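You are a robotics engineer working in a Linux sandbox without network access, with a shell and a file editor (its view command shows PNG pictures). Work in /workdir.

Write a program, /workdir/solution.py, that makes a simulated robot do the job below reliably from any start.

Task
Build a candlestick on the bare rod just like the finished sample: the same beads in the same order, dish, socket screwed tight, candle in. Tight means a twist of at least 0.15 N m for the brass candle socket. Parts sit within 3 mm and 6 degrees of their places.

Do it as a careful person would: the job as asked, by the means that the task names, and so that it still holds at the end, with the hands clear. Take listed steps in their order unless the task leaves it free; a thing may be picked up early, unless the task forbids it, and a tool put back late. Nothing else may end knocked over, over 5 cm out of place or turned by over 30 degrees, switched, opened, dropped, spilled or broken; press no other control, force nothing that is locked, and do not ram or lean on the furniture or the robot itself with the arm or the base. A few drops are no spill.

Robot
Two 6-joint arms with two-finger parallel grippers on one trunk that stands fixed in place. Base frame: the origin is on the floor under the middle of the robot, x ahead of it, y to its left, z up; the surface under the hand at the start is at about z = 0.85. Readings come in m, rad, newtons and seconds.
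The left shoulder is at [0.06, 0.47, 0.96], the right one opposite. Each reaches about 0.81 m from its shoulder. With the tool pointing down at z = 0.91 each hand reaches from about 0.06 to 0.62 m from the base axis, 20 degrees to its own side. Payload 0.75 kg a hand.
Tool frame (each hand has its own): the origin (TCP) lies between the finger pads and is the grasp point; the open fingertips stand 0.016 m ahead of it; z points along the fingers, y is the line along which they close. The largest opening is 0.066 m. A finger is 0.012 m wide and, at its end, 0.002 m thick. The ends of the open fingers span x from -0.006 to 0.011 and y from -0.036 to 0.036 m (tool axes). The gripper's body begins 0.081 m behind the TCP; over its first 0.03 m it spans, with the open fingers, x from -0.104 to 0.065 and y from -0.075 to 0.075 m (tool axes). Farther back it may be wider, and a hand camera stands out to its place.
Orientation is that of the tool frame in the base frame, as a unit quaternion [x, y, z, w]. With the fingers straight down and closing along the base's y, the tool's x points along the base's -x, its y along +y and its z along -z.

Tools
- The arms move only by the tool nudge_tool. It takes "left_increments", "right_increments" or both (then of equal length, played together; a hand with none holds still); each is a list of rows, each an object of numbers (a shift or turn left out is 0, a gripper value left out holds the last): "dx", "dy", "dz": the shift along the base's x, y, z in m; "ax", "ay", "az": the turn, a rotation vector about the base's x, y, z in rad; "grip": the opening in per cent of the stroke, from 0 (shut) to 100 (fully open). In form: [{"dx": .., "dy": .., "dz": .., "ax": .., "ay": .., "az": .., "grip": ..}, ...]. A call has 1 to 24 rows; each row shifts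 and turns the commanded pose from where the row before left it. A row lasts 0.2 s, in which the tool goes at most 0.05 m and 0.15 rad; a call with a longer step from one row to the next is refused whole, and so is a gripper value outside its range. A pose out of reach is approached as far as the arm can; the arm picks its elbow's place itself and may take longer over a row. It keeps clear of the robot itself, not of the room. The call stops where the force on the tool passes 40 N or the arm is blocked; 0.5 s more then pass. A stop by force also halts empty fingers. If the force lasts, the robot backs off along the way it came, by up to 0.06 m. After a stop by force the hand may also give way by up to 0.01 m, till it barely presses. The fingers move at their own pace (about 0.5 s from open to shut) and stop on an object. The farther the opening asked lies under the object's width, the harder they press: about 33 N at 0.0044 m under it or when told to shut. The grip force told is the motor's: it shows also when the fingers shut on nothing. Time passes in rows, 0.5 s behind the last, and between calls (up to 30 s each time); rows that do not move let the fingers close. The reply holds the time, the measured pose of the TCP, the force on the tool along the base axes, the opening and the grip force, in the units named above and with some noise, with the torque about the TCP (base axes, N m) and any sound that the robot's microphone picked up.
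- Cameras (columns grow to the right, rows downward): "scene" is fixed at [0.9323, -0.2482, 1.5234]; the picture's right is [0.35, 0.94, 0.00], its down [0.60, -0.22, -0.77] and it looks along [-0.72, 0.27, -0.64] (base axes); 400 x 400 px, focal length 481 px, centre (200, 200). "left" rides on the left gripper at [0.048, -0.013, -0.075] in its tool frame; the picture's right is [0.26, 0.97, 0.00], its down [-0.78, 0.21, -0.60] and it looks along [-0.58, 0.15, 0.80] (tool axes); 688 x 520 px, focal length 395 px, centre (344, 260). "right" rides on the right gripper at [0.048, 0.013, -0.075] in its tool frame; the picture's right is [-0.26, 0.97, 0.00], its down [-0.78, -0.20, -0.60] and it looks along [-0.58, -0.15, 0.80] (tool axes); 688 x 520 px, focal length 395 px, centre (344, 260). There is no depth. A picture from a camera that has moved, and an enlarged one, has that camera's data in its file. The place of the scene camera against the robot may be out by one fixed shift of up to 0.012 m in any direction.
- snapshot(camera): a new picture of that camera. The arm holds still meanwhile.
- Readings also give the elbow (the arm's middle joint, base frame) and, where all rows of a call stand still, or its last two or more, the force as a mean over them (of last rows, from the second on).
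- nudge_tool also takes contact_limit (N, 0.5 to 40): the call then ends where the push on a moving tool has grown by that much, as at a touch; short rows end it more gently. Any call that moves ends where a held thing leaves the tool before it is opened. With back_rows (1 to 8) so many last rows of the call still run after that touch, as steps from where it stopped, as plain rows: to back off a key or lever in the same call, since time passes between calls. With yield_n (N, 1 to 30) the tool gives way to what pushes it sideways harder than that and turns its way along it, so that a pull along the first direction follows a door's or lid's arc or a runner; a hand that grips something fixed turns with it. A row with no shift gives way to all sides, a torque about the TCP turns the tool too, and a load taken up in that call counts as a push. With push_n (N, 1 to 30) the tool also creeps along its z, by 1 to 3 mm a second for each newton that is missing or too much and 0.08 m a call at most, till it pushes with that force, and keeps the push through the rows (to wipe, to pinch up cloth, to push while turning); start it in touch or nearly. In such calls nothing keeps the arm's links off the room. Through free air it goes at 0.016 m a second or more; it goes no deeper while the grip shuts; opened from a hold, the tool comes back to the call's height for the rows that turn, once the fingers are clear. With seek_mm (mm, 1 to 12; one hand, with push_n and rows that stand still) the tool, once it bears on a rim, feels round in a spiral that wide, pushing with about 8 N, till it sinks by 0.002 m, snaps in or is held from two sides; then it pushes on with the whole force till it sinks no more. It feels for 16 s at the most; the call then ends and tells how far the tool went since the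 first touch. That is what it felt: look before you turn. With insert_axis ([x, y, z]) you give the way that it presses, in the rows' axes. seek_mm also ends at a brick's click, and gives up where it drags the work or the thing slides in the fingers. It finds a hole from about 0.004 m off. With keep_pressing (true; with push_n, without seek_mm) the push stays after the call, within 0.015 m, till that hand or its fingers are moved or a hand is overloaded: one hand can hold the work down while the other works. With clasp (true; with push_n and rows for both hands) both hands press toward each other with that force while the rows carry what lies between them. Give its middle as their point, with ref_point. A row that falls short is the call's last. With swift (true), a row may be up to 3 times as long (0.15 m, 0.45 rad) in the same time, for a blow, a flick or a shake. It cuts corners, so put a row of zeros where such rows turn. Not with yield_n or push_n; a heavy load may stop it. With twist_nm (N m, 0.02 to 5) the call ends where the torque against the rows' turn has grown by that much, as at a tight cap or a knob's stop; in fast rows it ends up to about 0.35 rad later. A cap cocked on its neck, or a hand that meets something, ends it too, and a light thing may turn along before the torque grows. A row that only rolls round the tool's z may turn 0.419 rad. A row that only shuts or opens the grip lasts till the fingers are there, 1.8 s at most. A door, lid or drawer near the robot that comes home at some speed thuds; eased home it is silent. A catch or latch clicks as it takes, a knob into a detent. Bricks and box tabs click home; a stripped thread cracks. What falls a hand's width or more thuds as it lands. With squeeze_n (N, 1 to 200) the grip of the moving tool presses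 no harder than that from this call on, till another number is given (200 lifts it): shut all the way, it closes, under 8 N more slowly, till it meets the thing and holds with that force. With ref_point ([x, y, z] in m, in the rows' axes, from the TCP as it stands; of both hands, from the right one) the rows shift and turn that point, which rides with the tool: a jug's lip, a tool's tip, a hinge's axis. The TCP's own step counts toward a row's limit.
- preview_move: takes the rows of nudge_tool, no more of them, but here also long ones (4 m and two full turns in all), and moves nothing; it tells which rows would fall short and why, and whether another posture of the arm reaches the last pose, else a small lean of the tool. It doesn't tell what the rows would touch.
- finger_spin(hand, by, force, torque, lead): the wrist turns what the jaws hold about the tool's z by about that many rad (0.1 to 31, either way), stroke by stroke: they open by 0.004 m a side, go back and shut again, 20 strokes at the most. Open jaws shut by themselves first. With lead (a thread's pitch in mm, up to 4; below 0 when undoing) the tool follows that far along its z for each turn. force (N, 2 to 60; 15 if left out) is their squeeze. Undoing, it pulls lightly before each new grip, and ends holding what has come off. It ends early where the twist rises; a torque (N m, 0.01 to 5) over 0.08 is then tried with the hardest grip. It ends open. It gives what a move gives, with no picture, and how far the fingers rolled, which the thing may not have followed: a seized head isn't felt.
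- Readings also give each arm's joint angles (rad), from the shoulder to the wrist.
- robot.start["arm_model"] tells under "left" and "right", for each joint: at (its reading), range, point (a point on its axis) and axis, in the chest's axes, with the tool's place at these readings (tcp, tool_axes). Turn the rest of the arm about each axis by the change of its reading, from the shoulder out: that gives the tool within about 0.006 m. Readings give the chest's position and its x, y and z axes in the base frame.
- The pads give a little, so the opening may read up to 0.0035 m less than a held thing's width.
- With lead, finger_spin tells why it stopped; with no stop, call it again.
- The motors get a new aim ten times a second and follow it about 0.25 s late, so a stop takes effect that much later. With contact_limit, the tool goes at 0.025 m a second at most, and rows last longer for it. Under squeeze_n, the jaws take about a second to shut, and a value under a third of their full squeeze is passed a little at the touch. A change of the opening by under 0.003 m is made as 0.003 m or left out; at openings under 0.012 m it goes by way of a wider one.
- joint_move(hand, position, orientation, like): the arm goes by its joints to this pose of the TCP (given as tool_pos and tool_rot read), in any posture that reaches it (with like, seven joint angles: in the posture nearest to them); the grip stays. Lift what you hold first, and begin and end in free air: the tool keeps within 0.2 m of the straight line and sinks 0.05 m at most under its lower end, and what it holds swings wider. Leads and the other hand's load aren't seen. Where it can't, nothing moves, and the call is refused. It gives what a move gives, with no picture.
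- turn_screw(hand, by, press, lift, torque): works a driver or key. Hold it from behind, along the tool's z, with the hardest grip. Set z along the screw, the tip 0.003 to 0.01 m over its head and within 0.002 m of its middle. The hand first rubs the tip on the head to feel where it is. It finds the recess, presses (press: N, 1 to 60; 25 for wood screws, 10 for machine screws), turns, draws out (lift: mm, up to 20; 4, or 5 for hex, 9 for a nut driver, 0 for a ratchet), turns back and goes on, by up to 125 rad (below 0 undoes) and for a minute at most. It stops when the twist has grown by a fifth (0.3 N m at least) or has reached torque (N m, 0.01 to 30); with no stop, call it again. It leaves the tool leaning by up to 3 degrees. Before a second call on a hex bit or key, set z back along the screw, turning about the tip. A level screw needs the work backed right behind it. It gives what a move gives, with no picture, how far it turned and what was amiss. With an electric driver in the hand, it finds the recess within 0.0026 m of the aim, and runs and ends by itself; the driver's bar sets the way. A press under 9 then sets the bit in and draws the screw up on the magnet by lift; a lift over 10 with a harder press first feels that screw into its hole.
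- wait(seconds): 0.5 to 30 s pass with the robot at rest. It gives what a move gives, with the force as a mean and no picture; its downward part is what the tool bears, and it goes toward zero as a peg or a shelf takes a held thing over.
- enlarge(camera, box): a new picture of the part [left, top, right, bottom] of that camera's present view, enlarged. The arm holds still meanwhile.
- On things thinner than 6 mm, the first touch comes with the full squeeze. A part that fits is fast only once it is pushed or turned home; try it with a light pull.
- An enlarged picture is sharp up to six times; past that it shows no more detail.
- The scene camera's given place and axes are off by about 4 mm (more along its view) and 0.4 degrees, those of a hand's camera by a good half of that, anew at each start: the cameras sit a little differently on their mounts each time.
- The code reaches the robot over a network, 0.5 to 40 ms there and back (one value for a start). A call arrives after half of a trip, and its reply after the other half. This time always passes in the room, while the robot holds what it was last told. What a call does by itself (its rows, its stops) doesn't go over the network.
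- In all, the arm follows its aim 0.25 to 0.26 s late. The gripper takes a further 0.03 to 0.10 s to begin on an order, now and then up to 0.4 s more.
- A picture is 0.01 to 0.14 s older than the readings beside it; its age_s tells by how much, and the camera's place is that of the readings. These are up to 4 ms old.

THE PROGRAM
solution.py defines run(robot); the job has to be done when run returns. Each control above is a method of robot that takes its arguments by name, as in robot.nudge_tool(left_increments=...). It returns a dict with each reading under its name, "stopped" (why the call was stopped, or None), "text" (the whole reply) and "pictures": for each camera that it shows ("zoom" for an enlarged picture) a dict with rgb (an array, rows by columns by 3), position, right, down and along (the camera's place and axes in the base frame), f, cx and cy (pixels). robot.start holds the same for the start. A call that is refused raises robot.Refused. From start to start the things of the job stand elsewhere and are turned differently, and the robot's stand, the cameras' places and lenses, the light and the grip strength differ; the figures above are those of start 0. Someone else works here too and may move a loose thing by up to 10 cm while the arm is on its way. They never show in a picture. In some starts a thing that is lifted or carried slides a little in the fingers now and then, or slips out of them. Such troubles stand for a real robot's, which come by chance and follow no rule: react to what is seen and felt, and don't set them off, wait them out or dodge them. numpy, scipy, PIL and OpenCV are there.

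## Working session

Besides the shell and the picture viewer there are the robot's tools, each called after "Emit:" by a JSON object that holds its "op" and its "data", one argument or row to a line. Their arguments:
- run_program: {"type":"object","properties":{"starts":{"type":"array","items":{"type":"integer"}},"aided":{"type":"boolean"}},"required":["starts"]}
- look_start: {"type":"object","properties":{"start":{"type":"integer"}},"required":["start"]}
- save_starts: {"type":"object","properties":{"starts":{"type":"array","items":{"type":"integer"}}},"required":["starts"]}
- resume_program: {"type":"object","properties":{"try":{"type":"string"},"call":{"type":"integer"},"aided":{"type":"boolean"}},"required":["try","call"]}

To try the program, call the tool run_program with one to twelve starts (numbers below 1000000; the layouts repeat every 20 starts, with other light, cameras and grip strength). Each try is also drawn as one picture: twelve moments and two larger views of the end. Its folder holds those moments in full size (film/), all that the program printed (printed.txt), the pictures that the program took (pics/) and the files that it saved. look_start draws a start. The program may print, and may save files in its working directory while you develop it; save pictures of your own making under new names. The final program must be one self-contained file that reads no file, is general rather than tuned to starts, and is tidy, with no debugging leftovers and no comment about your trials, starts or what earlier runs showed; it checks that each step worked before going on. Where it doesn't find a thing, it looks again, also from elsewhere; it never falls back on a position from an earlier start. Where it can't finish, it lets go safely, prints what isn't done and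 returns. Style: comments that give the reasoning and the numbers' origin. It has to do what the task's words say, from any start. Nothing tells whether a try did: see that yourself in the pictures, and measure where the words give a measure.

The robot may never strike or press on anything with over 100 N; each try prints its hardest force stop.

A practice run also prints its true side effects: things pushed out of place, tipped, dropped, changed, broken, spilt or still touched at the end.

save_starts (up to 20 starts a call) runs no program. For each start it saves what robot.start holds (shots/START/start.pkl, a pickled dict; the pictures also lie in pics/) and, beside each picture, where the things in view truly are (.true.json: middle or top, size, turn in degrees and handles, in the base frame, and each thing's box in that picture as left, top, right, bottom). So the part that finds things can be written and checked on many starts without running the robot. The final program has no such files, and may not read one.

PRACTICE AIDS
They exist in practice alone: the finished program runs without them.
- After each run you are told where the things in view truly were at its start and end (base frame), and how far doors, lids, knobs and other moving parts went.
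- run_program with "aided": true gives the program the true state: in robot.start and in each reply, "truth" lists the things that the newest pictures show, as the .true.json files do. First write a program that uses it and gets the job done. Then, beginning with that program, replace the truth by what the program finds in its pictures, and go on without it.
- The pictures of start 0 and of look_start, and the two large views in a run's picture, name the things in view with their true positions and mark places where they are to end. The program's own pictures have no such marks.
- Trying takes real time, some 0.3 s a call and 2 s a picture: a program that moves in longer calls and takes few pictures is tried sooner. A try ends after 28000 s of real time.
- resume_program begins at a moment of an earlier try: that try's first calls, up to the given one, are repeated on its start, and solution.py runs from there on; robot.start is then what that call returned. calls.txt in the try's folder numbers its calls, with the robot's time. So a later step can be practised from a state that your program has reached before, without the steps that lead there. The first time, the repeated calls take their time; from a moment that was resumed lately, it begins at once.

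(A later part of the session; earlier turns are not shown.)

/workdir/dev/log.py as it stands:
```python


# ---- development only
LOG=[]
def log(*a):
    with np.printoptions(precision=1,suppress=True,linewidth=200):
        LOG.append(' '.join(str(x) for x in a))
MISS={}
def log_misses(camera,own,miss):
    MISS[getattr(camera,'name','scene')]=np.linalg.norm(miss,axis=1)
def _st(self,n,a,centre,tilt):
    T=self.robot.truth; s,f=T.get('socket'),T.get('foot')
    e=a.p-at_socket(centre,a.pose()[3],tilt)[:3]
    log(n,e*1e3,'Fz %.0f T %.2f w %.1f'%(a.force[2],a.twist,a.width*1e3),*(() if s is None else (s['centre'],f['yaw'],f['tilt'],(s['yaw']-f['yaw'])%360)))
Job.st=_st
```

```bash
cd /workdir; cat src/p3_arm.py
```

```text
# ----------------------------------------------------------------------------------------
# The arms: geometry, the errors of their readings, and moving against joint friction.
# ----------------------------------------------------------------------------------------

TIP = 0.016                     # the fingertips stand this far ahead of the TCP
OPEN = 0.066
ROW = ("dx", "dy", "dz", "ax", "ay", "az")
JOINTS = [0, 1, 3, 4, 5, 6]     # of the seven readings, the third is a dummy
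CAMERA_PLACE = {"left": np.array([0.0477, -0.0125, -0.0749]), "right": np.array([0.0477, 0.0125, -0.0749])}
# Half the width of each joint's dead band (rad), measured by moving it to and fro.
DEAD_BAND = np.array([2.5, 18, 8, 3, 4, 3]) * 0.001
# How far each joint rests below its command (rad per N m of the arm's own weight), and how
# stiffly it presses (N m per rad); both from commands set against readings.
SAG = np.array([0, 3.3, 1.3, 8, 5, 0]) * 0.001
STIFFNESS = np.array([70, 165, 240, 18, 58, 12])


def about(axis, a):
    """Rotation matrices about y (1) or z (2), for an array of angles."""
    i, j = (axis + 1) % 3, (axis + 2) % 3
    R = np.zeros(np.shape(a) + (3, 3))
    R[..., axis, axis] = 1
    R[..., i, i] = R[..., j, j] = np.cos(a)
    R[..., j, i] = np.sin(a)
    R[..., i, j] = -np.sin(a)
    return R


def tool_axes(yaw, tilt):
    """Fingers down and closing level, then tipped by `tilt` toward the heading `yaw`."""
    return about(2, yaw) @ about(1, np.pi - np.asarray(tilt))


def wrap(a):
    return (a + np.pi) % (2 * np.pi) - np.pi


def picture_axes(picture):
    return Rotation.from_matrix(np.c_[picture["right"], picture["down"], picture["along"]]).as_matrix()


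def finger_bodies(width):
    """Each finger as two convex bodies (tool frame): from its tip to its knee, and on to its root."""
    bodies = []
    for side in (-1, 1):
        tip = [(x, y, TIP) for x in (-0.001, 0.0093) for y in (0, 0.002)]
        knee = [(x, y, -0.040) for x in (-0.022, 0.027) for y in (0.002, 0.025)]
        root = [(x, y, z) for x, z in ((-0.027, -0.055), (0.036, -0.046), (0.036, -0.060), (-0.02, -0.081), (0.02, -0.081))
                for y in (0.002, 0.028)]
        for body in (tip + knee, knee + root):
            bodies.append((np.array(body) + [0, width / 2, 0]) * [1, side, 1])
    return bodies


class Arm:
    """One arm. Its joint angles q are: heading, upper arm's lean, elbow, roll, pitch, roll.

    "Read" poses are those that the motors tell; p and R are the true ones, in the frame in
    which the table is level at TABLE.
    """

    # How large the errors tend to be: joint offsets (6, rad), give under weight (4, rad per
    # N m), the camera's turn (3, rad), the shoulder's shift (3, m), the camera's shift (3, m).
    SPREAD = 0.001 * np.array([20, 8, 12, 40, 20, 40, 0.3, 1.5, 2, 5, 4, 4, 2, 3, 3, 2, 2, 2, 2])

    def __init__(self, robot, name):
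        self.robot, self.name = robot, name
        start, model = robot.start, robot.start["arm_model"][name]
        chest = np.array(start["chest position"])
        points = np.array(model["point"])[JOINTS] + chest
        tcp = np.array(model["tcp"]) + chest
        self.shoulder = points[1]
        self.links = np.linalg.norm([points[2] - points[1], points[4] - points[2], tcp - points[4]], axis=1)
        q = self.joints_for(tcp, np.array(model["tool_axes"]).T)[0]
        self.signs = np.sign(np.sum(self.jacobian(q)[3:].T * np.array(model["axis"])[JOINTS], axis=1))
        self.zero = q - self.signs * np.array(model["at"])[JOINTS]
        self.limits = np.sort(self.zero[:, None] + self.signs[:, None] * np.array(model["range"])[JOINTS])

        picture = start["pictures"][name]
        R = Rotation.from_quat(start[name + "_tool_rot"]).as_matrix()
        self.white = white_of(picture["rgb"])
        self.camera_axes = R.T @ picture_axes(picture)
        # The TCP's reading and the camera's place differ by a fixed bias of a millimetre or so.
        self.bias = start[name + "_tool_pos"] - (picture["position"] - R @ CAMERA_PLACE[name])
        self.errors, self.calibrated = np.zeros(len(self.SPREAD)), False
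        self.lead = np.zeros(6)         # where each joint's command lies in its dead band
        self.readings = 1
        self.load = None                # the Thing in the fingers, in the tool's frame
        self.push = 0.0                 # the force with which it is to press down
        self.note(start)
        # The commanded pose can't be read. It follows the rows exactly, and where it began
        # is averaged from the places at which the joints come to rest.
        self.command, self.rests = self.pose_for(self.q + self.strain(self.q)), 1
        self.open_view = self.view_of(picture)

    # --- geometry

    def chain(self, q):
        """Elbow, wrist, TCP, and the frames after the forearm, its roll, and at the tool."""
        q = np.asarray(q)
        heading = about(2, q[..., 0])
        elbow = self.shoulder + self.links[0] * (heading @ about(1, q[..., 1]))[..., 2]
        forearm = heading @ about(1, q[..., 1] + q[..., 2])
        wrist = elbow + self.links[1] * forearm[..., 2]
        rolled = forearm @ about(2, q[..., 3])
        R = rolled @ about(1, q[..., 4]) @ about(2, q[..., 5])
        return elbow, wrist, wrist + self.links[2] * R[..., 2], forearm, rolled, R

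    def pose_for(self, q):
        chain = self.chain(q)
        return chain[2], chain[5]

    def jacobian(self, q):
        elbow, wrist, p, forearm, rolled, R = self.chain(q)
        axes = np.array([UP, forearm[:, 1], forearm[:, 1], forearm[:, 2], rolled[:, 1], R[:, 2]])
        return np.vstack([np.cross(axes, p - [self.shoulder, self.shoulder, elbow, wrist, wrist, wrist]).T, axes.T])

    def joints_for(self, p, R):
        """Joint angles (elbow up) for a pose, and the length by which the arm could still stretch."""
        a, b, c = self.links
        d = p - c * R[..., 2] - self.shoulder
        far = np.linalg.norm(d, axis=-1)
        heading = np.arctan2(d[..., 1], d[..., 0])
        bend = np.arccos(np.clip((far ** 2 - a * a - b * b) / (2 * a * b), -1, 1))
        lean = np.arccos(d[..., 2] / far) - np.arctan2(b * np.sin(bend), a + b * np.cos(bend))
        W = np.swapaxes(about(2, heading) @ about(1, lean + bend), -1, -2) @ R
        return np.stack([heading, lean, bend, np.arctan2(W[..., 1, 2], W[..., 0, 2]),
                         np.arccos(np.clip(W[..., 2, 2], -1, 1)),
                         np.arctan2(W[..., 2, 1], -W[..., 2, 0])], axis=-1), a + b - far

    def weight(self, q):
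        """The torque of the arm's own weight about each joint."""
        elbow, wrist, _, forearm, rolled, R = self.chain(q)
        # The links as point masses (kg), as usual for an arm of this size.
        upper = (0.8, 0.3 * self.shoulder + 0.7 * elbow)
        lower = (0.7, (elbow + wrist) / 2)
        hand = (0.9, wrist + 0.08 * R[..., 2] - 0.015 * R[..., 0])
        torques = [sum(np.sum(np.cross(at - pivot, -9.81 * mass * UP) * axis, -1) for mass, at in masses)
                   for pivot, axis, masses in ((self.shoulder, forearm[..., 1], (upper, lower, hand)),
                                               (elbow, forearm[..., 1], (lower, hand)),
                                               (wrist, forearm[..., 2], (hand,)),
                                               (wrist, rolled[..., 1], (hand,)))]
        return np.stack([0 * torques[0], *torques, 0 * torques[0]], -1)

    def joint_errors(self, q, errors):
        """True minus read joint angles: a fixed offset, and a give in step with the weight's torque."""
        return errors[:6] + self.weight(q) * np.r_[0, errors[6:10], 0]

    def strain(self, q):
        """How far the commands have to lie off these joint angles to bear the arm and to push."""
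        return -SAG * self.weight(q) - self.push * self.jacobian(q)[2] / STIFFNESS

    def true_pose(self, p, R, errors=None):
        """Where the tool truly is when it is read at p, R."""
        errors = self.errors if errors is None else errors
        q = self.joints_for(p, R)[0]
        (p0, R0), (p1, R1) = self.pose_for(q), self.pose_for(q + self.joint_errors(q, errors))
        return p + p1 - p0 + errors[13:16], R1 @ np.swapaxes(R0, -1, -2) @ R

    def read_joints(self, p, R):
        """The joint readings at which the tool is truly at p, R."""
        true = self.joints_for(p - self.errors[13:16], R)[0]
        return true - self.joint_errors(true - self.joint_errors(true, self.errors), self.errors)

    def camera_pose(self, p, R, errors=None):
        """The camera's true place and axes when the tool is read at p, R."""
        errors = self.errors if errors is None else errors
        p, R = self.true_pose(p, R, errors)
        return p + R @ (CAMERA_PLACE[self.name] + errors[16:]), R @ turn(errors[10:13]) @ self.camera_axes

    # --- readings and pictures

    def note(self, reply):
        n = self.name
        self.q = self.zero + self.signs * np.array(reply[n + "_joint angles"])[JOINTS]
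        self.width = reply[n + "_gripper_width"]
        self.force = np.array(reply.get(n + "_mean force", reply[n + "_ft_force"]))  #DEV
        self.twist = reply[n + "_wrist_torque"][2]      # what resists a clockwise turn
        # The joints tell the tool's orientation with less noise than its own reading has,
        # once their zeros have been averaged from many readings.
        p = reply[n + "_tool_pos"] - self.bias
        self.readings += 1
        drift = wrap(self.joints_for(p, Rotation.from_quat(reply[n + "_tool_rot"]).as_matrix())[0] - self.q)
        self.zero += drift / min(self.readings, 30)
        self.set_read(p, self.pose_for(self.q + drift / min(self.readings, 30))[1])
        return reply

    def set_read(self, p, R):
        self.read = p, R
        self.p, self.R = self.true_pose(p, R)

    def pose(self):
        """The tool's present place, yaw and tilt."""
        yaw = self.facing(self.p, np.arctan2(-self.R[0, 1], self.R[1, 1]))
        return np.r_[self.p, yaw, np.arctan2(self.R[:2, 2] @ [np.cos(yaw), np.sin(yaw)], -self.R[2, 2])]

    def heading(self, places):
        """The direction in which these places lie from the shoulder."""
        return np.arctan2(places[..., 1] - self.shoulder[1], places[..., 0] - self.shoulder[0])

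    def facing(self, place, yaw):
        """The same yaw, counted so that the wrist is turned by under half a turn."""
        return self.heading(place) + wrap(yaw - self.heading(place))

    def grip_tilt(self):
        """The tilt at which the load is upright."""
        return np.arctan2(-self.load.axis[0], -self.load.axis[2])

    def view_of(self, picture):
        R = picture_axes(picture) @ self.camera_axes.T
        self.set_read(picture["position"] - R @ CAMERA_PLACE[self.name], R)
        view = View(picture, self, self.read)
        for body in finger_bodies(self.width):
            view.block(self.p + body @ self.R.T, view.f * 0.009)
        view.keep()
        return view

    def look(self):
        """A picture, once the arm has come to rest: pictures are a little older than readings."""
        self.rest()
        return self.view_of(self.robot.snapshot(camera=self.name)["pictures"][self.name])

    def would_see(self, poses, points):
        """From each pose, which points the camera would see past the open fingers, and how far off."""
        R = tool_axes(poses[:, 3], poses[:, 4])
        local = (points - poses[:, None, :3]) @ R - CAMERA_PLACE[self.name]
        local = local @ self.camera_axes
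        pixels = self.open_view.centre + self.open_view.f * local[..., :2] / np.maximum(local[..., 2:], 0.001)
        # 25 px from the fingers and the picture's edge leave room for a part and for errors.
        free = cv2.erode(self.open_view.kept, np.ones((51, 51)), borderValue=0)
        return pick(free, np.clip(pixels, -9, 9000)) > 0.5, np.linalg.norm(local, axis=2)

    def bodies(self):
        """The arm as convex bodies, for what it hides from the other cameras."""
        boxes = [grid((-0.036, 0.036), (-0.075, 0.075), (-0.081, -0.12)),
                 grid((-0.104, 0.065), (-0.03, 0.03), (-0.07, -0.15))]
        elbow, wrist = self.chain(self.q)[:2]
        cube = grid(*[(-0.035, 0.035)] * 3)
        links = [np.vstack([a + cube, b + cube]) for a, b in ((elbow, wrist), (wrist, (wrist + self.p) / 2))]
        return [self.p + body @ self.R.T for body in finger_bodies(self.width) + boxes] + links

    # --- moving

    def send(self, rows, **options):
        try:
            reply = self.note(self.robot.nudge_tool(**{self.name + "_increments": rows}, **options))
        except self.robot.Refused as refusal:
            raise Setback(str(refusal))
        if reply["stopped"]:            # the robot then takes the measured pose as its command
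            self.command, self.rests, self.push, self.lead = self.read, 2, 0.0, np.zeros(6)
            raise Setback(reply["stopped"])
        for row in rows:
            step = np.array([row.get(key, 0) for key in ROW])
            self.command = self.command[0] + step[:3], turn(step[3:]) @ self.command[1]

    def steer(self, changes):
        """Takes the joints' commands through these changes from where they are, a row or more each."""
        p, R = self.pose_for(self.joints_for(*self.command)[0] + np.vstack([np.zeros(6), changes]))
        rows = []
        for shift, twist in zip(np.diff(p, axis=0), rotvec(R[1:] @ np.swapaxes(R[:-1], 1, 2))):
            n = int(max(np.linalg.norm(shift) / 0.048, np.linalg.norm(twist) / 0.145)) + 1
            rows += [dict(zip(ROW, (np.r_[shift, twist] / n).tolist()))] * n
        for i in range(0, len(rows), 24):
            self.send(rows[i:i + 24])

    def press(self, force):
        """Changes the force with which the tool presses on what it rests on.

        The shoulder does the pushing, once its command has crossed its dead band.
        """
        before, self.push = self.strain(self.q) + self.lead, force
        self.lead[1] = DEAD_BAND[1]
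        self.steer(np.arange(1, 5)[:, None] / 4 * (self.strain(self.q) + self.lead - before))

    def rest(self, seconds=0.5):
        self.note(self.robot.wait(seconds=seconds))

    def grip(self, width, **options):
        self.send([{"grip": float(np.clip(100 * width / OPEN, 0, 100))}], **options)

    def follow(self, changes, least):
        """Takes the joints through these changes from their present angles, one row each.

        A joint stays put till its command has crossed its dead band, so the command leads
        by that much, wherever the joint is to go farther than `least`.
        """
        start = self.q.copy()
        lead, turning_point, commands = self.lead.copy(), np.zeros(6), [self.lead.copy()]
        for change, ahead in zip(changes, np.vstack([changes[1:], changes[-1:]])):
            way = np.sign(ahead - turning_point) * (np.abs(ahead - turning_point) > least)
            lead = np.where(way != 0, way * DEAD_BAND, lead)
            turning_point = np.where(way != 0, ahead, turning_point)
            commands.append(change + lead)
        strains = [self.strain(start + change) - self.strain(start) for change in changes]
        self.steer(np.array(commands[1:]) - commands[0] + strains)
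        if self.push:                   # the joints then go as the thing in the fingers lets them
            self.lead = lead
            return
        # A joint that slid has its command at the band's edge; one that didn't is short of it.
        moved = self.q - start
        slid = (np.abs(changes).max(axis=0) > 0.03) | (moved * lead > 0.002 * DEAD_BAND)
        short = np.clip(commands[-1] - moved, -0.9 * DEAD_BAND, 0.9 * DEAD_BAND)
        self.lead = np.where(slid, np.sign(lead) * DEAD_BAND, short)
        if slid[1] and slid[2] and np.abs(changes[-1, :5]).max() > 0.1:
            self.rests += 1
            (p, R), (p1, R1) = self.command, self.pose_for(self.joints_for(*self.read)[0] + self.lead + self.strain(self.q))
            self.command = p + (p1 - p) / min(self.rests, 15), turn(rotvec(R1 @ R.T) / min(self.rests, 15)) @ R

    def through(self, p, R):
        """Takes the tool through these true poses; a joint isn't troubled for under 0.0015 rad."""
        q = np.unwrap(np.vstack([self.joints_for(*self.read)[0], self.read_joints(p, R)]), axis=0)
        changes = q[1:] - q[0]
        self.follow(changes * (np.abs(changes).max(axis=0) > 0.0015), 0.0015)

    def straight(self, p, R=None, step=0.02):
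        """Moves the tool on a straight line, in rows of about `step`."""
        twist = np.zeros(3) if R is None else rotvec(R @ self.R.T)
        n = int(max(np.linalg.norm(p - self.p) / step, np.linalg.norm(twist) / (5 * step))) + 1
        s = np.arange(1, n + 1)[:, None] / n
        self.through(self.p + s * (p - self.p), turn(s * twist) @ self.R)

    def adjust(self, shift, twist, upright, shoulder=True):
        """A small move, by those joints that make it most surely.

        Taking up a dead band jolts the tool by about a fifth of the band, and a joint's travel
        is good to a sixth, so it can be better to leave a joint alone. `upright` weighs an
        error in height against one to the side; 0.02 rad weigh as much as 1 mm.
        """
        weights = np.array([1, 1, upright, 0.05, 0.05, 0.02])
        J, wanted = self.jacobian(self.q) * weights[:, None], np.r_[shift, twist] * weights
        options_by_cost = []
        for free in itertools.product((0, 1), {0, shoulder}, *[(0, 1)] * 4):
            K = J * free
            change = np.linalg.solve(K.T @ K + np.diag(np.sum(J ** 2, axis=0)) / 400, K.T @ wanted)
            doubt = free * (np.abs(np.sign(change) * DEAD_BAND - self.lead) / 10 + np.abs(change) / 6 + 0.0003)
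            options_by_cost.append((np.sum((J @ change - wanted) ** 2) + np.sum((J * doubt) ** 2), change))
        change = min(options_by_cost, key=lambda option: option[0])[1]
        self.glide(change, np.linalg.norm(shift))

    def glide(self, change, length):
        """Changes the joint angles evenly, at 15 mm a second."""
        n = int(length / 0.003) + 2
        self.follow(np.arange(1, n + 1)[:, None] / n * change, 0.0002)

    def sink(self, distance):
        """Lowers the tool by the shoulder alone. At the rod's height that is nearly straight down."""
        self.glide(-distance / self.jacobian(self.q)[2, 1] * np.eye(6)[1], abs(distance))

    def line_up(self, p, R, near=0.0008, tries=6):
        """Brings the tool to where the shoulder alone will take it down through p."""
        for attempt in range(tries + 1):
            arc = self.jacobian(self.q)[:3, 1]
            shift = p - self.p - (p - self.p)[2] * arc / arc[2]
            if flat(shift) < near or attempt == tries:
                return flat(shift)
            self.adjust(shift, rotvec(R @ self.R.T), upright=0.25, shoulder=False)

    def settle(self, p, R, near=0.001, height=0.002, level=0.015, tries=5):
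        """Corrects what a move has left over, till the tool is this near its aim."""
        for _ in range(tries):
            shift, twist = p - self.p, rotvec(R @ self.R.T)
            if flat(shift) < near and abs(shift[2]) < height and flat(twist) < level:
                break
            self.adjust(shift, twist, upright=near / height)


def box_around(picture, t, R, points):
    """The box of a camera's view, in its own proportions, that holds these points."""
    size = np.array(picture["rgb"].shape[1::-1], float)
    local = (np.reshape(points, (-1, 3)) - t) @ R
    u = [picture["cx"], picture["cy"]] + picture["f"] * local[:, :2] / np.maximum(local[:, 2:], 0.01)
    half = size / 2 * np.clip((np.ptp(u, axis=0) / size).max(), 1 / 6, 1)      # sharp up to six times
    middle = np.clip((u.min(0) + u.max(0)) / 2, half, size - half)
    return np.r_[middle - half, middle + half].round(1).tolist()
```

```bash
cd /workdir; cat dev/e16.py dev/mk.sh dev/sum.sh; for d in runs/025_start*; do echo == $d; grep -E '^      ' $d/log.txt | cut -c1-150 | tail -14; done
```

```text
_run=run
def run(robot):
    import traceback,time
    robot=Rec(robot); t0=time.time()
    try: _run(robot)
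    except Exception: log(traceback.format_exc()); print('EXC')
    finally:
        log('real %.0f s cpu %.0f'%(time.time()-t0,time.process_time()))
        robot.save(); open('log.txt','w').write('\n'.join(LOG))
#!/bin/bash
cd /workdir; cat src/p*.py dev/log.py dev/rec.py "$@" > solution.py; python3 -m py_compile solution.py
#!/bin/bash
for d in /workdir/runs/$1_*; do echo -n "== $(basename $d): "; grep -E "SETBACK|DONE|^real|Error|^<run_path>.*GiveUp|relay|no way|^screw|SCREWED" $d/log.txt | sed -E 's/DONE ([a-z]{2})[a-z]* .*/\1/; s/SETBACK put_on/SB/' | tr '\n' ';' | cut -c1-1100; echo; grep -E "Stopped|Not conf|EXC" $d/printed.txt; done
== runs/025_start18
       [-0.3 -1.1 -1.8] Fz 3 T 0.07 w 26.5 [0.395, -0.021, 1.033] -91.0 0 170.0
       [ 0.6  2.  -0.1] Fz 4 T -0.02 w 25.5 [0.394, -0.023, 1.033] -92.0 0 167.0
       [-0.2  0.7  1.1] Fz 0 T 0.03 w 24.1 [0.393, -0.027, 1.034] -97.0 1 167.0
       [ 1.4 -1.6 -3.7] Fz -0 T 0.01 w 23.1 [0.397, -0.048, 1.034] -127.0 1 164.0
       [ 1.4 -1.2  7.8] Fz 5 T 0.04 w 24.5 [0.4, -0.053, 1.033] -135.0 0 163.0
       [ 2.5 -0.9  0.3] Fz 3 T 0.12 w 26.2 [0.403, -0.055, 1.033] -140.0 0 162.0
       [-0.   0.2 -0.7] Fz 2 T 0.14 w 26.9 [0.403, -0.055, 1.033] -141.0 0 160.0
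       [-0.3  0.1  1.6] Fz 0 T 0.10 w 26.5 [0.402, -0.055, 1.033] -154.0 0 160.0
       [ 0.8 -0.1  0.1] Fz 3 T 0.08 w 26.5 [0.402, -0.056, 1.033] -160.0 0 159.0
       [-0.1 -1.1  0.6] Fz -3 T 0.02 w 26.5 [0.402, -0.058, 1.033] -163.0 0 158.0
       [-1.3  0.3  0.9] Fz 0 T 0.02 w 26.5 [0.4, -0.059, 1.033] -160.0 0 159.0
== runs/025_start4
       [ 0.2  0.2 -0.5] Fz 4 T 0.07 w 26.9 [0.319, -0.037, 1.033] -104.0 0 208.0
       [ 0.1  2.1 -1.8] Fz 0 T 0.11 w 26.9 [0.318, -0.037, 1.033] -105.0 0 208.0
       [ 0.9 -0.2  1.2] Fz 0 T 0.19 w 26.9 [0.319, -0.035, 1.033] -104.0 0 196.0
       [ 0.6  2.5 -3.2] Fz -7 T 0.03 w 26.9 [0.32, -0.042, 1.033] -125.0 0 194.0
       [-1.2 -1.1  8.2] Fz 0 T 0.09 w 26.9 [0.319, -0.043, 1.033] -151.0 0 194.0
       [ 0.9 -0.9  0.2] Fz -2 T -0.04 w 26.9 [0.319, -0.044, 1.033] -172.0 0 195.0
       [-0.1  1.1 -0.7] Fz 4 T 0.11 w 26.9 [0.318, -0.044, 1.033] -172.0 0 192.0
       [0.8 1.6 5.2] Fz -1 T 0.09 w 26.9 [0.318, -0.043, 1.033] 159.0 0 192.0
       [-2.5  1.   1.3] Fz 0 T 0.06 w 26.9 [0.316, -0.044, 1.033] 133.0 1 191.0
       [-1.7 -1.8  1.7] Fz 0 T 0.01 w 26.6 [0.315, -0.049, 1.034] 124.0 1 191.0
       [ 1.  -2.   0.8] Fz -4 T -0.02 w 26.6 [0.317, -0.053, 1.033] 130.0 0 192.0
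== runs/025_start6
       [ 0.8 -0.5  2. ] Fz 0 T 0.04 w 24.5 [0.44, 0.083, 1.034] -87.0 1 134.0
       [ 3.1 -1.4  1.5] Fz 2 T 0.16 w 23.6 [0.44, 0.084, 1.034] -86.0 1 131.0
       [-0.  -1.  -0.1] Fz 2 T 0.12 w 23.9 [0.438, 0.086, 1.034] -85.0 2 125.0
       [ 0.4 -1.7 -6.6] Fz 2 T 0.06 w 24.0 [0.438, 0.088, 1.034] -83.0 2 123.0
       [ 0.  -0.8  9.4] Fz 2 T 0.06 w 22.6 [0.436, 0.09, 1.035] -83.0 2 124.0
       [0.6 0.1 1.4] Fz -0 T 0.03 w 25.7 [0.441, 0.09, 1.033] -83.0 1 122.0
       [ 1.5 -0.4 -0.4] Fz 3 T 0.16 w 26.3 [0.443, 0.089, 1.033] -83.0 0 120.0
       [-2.4 -2.9  0.6] Fz -0 T 0.11 w 24.1 [0.44, 0.093, 1.034] -81.0 1 117.0
       [ 0.8 -0.9  2.2] Fz 2 T 0.10 w 24.4 [0.439, 0.092, 1.034] -81.0 2 116.0
       [-0.7 -0.7  0.3] Fz 3 T 0.13 w 26.4 [0.443, 0.091, 1.033] -81.0 0 113.0
       [-0.8  1.4 -0.1] Fz -0 T -0.03 w 26.2 [0.443, 0.093, 1.033] -79.0 0 117.0
== runs/025_start9
       [ 0.2 -0.5  0.4] Fz 0 T 0.03 w 26.6 [0.304, 0.115, 1.033] 25.0 0 209.0
       [ 2.1 -2.2 -0.1] Fz 1 T 0.07 w 26.9 [0.305, 0.115, 1.033] 24.0 0 202.0
       [ 3.1  1.6 -0.2] Fz -0 T 0.03 w 26.9 [0.31, 0.116, 1.033] 12.0 0 202.0
       [ 0.  -0.5 -4.6] Fz 4 T 0.09 w 26.9 [0.312, 0.123, 1.033] -103.0 0 200.0
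       [-0.  -0.9  4. ] Fz 4 T 0.12 w 26.9 [0.313, 0.123, 1.033] -104.0 0 199.0
       [ 0.4 -0.5 -0. ] Fz 6 T 0.01 w 26.9 [0.311, 0.124, 1.033] -107.0 0 198.0
       [-0.7  2.1 -0.3] Fz -1 T 0.02 w 26.9 [0.309, 0.126, 1.033] -119.0 0 198.0
       [-1.8  0.7  0.1] Fz 0 T 0.08 w 26.9 [0.308, 0.128, 1.033] -127.0 0 196.0
       [-0.3  1.3  4.2] Fz -9 T 0.01 w 26.9 [0.308, 0.13, 1.037] -162.0 1 197.0
       [-0.6  0.8  0.3] Fz -0 T 0.05 w 26.6 [0.306, 0.13, 1.033] -171.0 0 196.0
       [-0.2 -1.6  0.1] Fz 5 T -0.09 w 26.6 [0.306, 0.129, 1.033] -168.0 0 199.0
```

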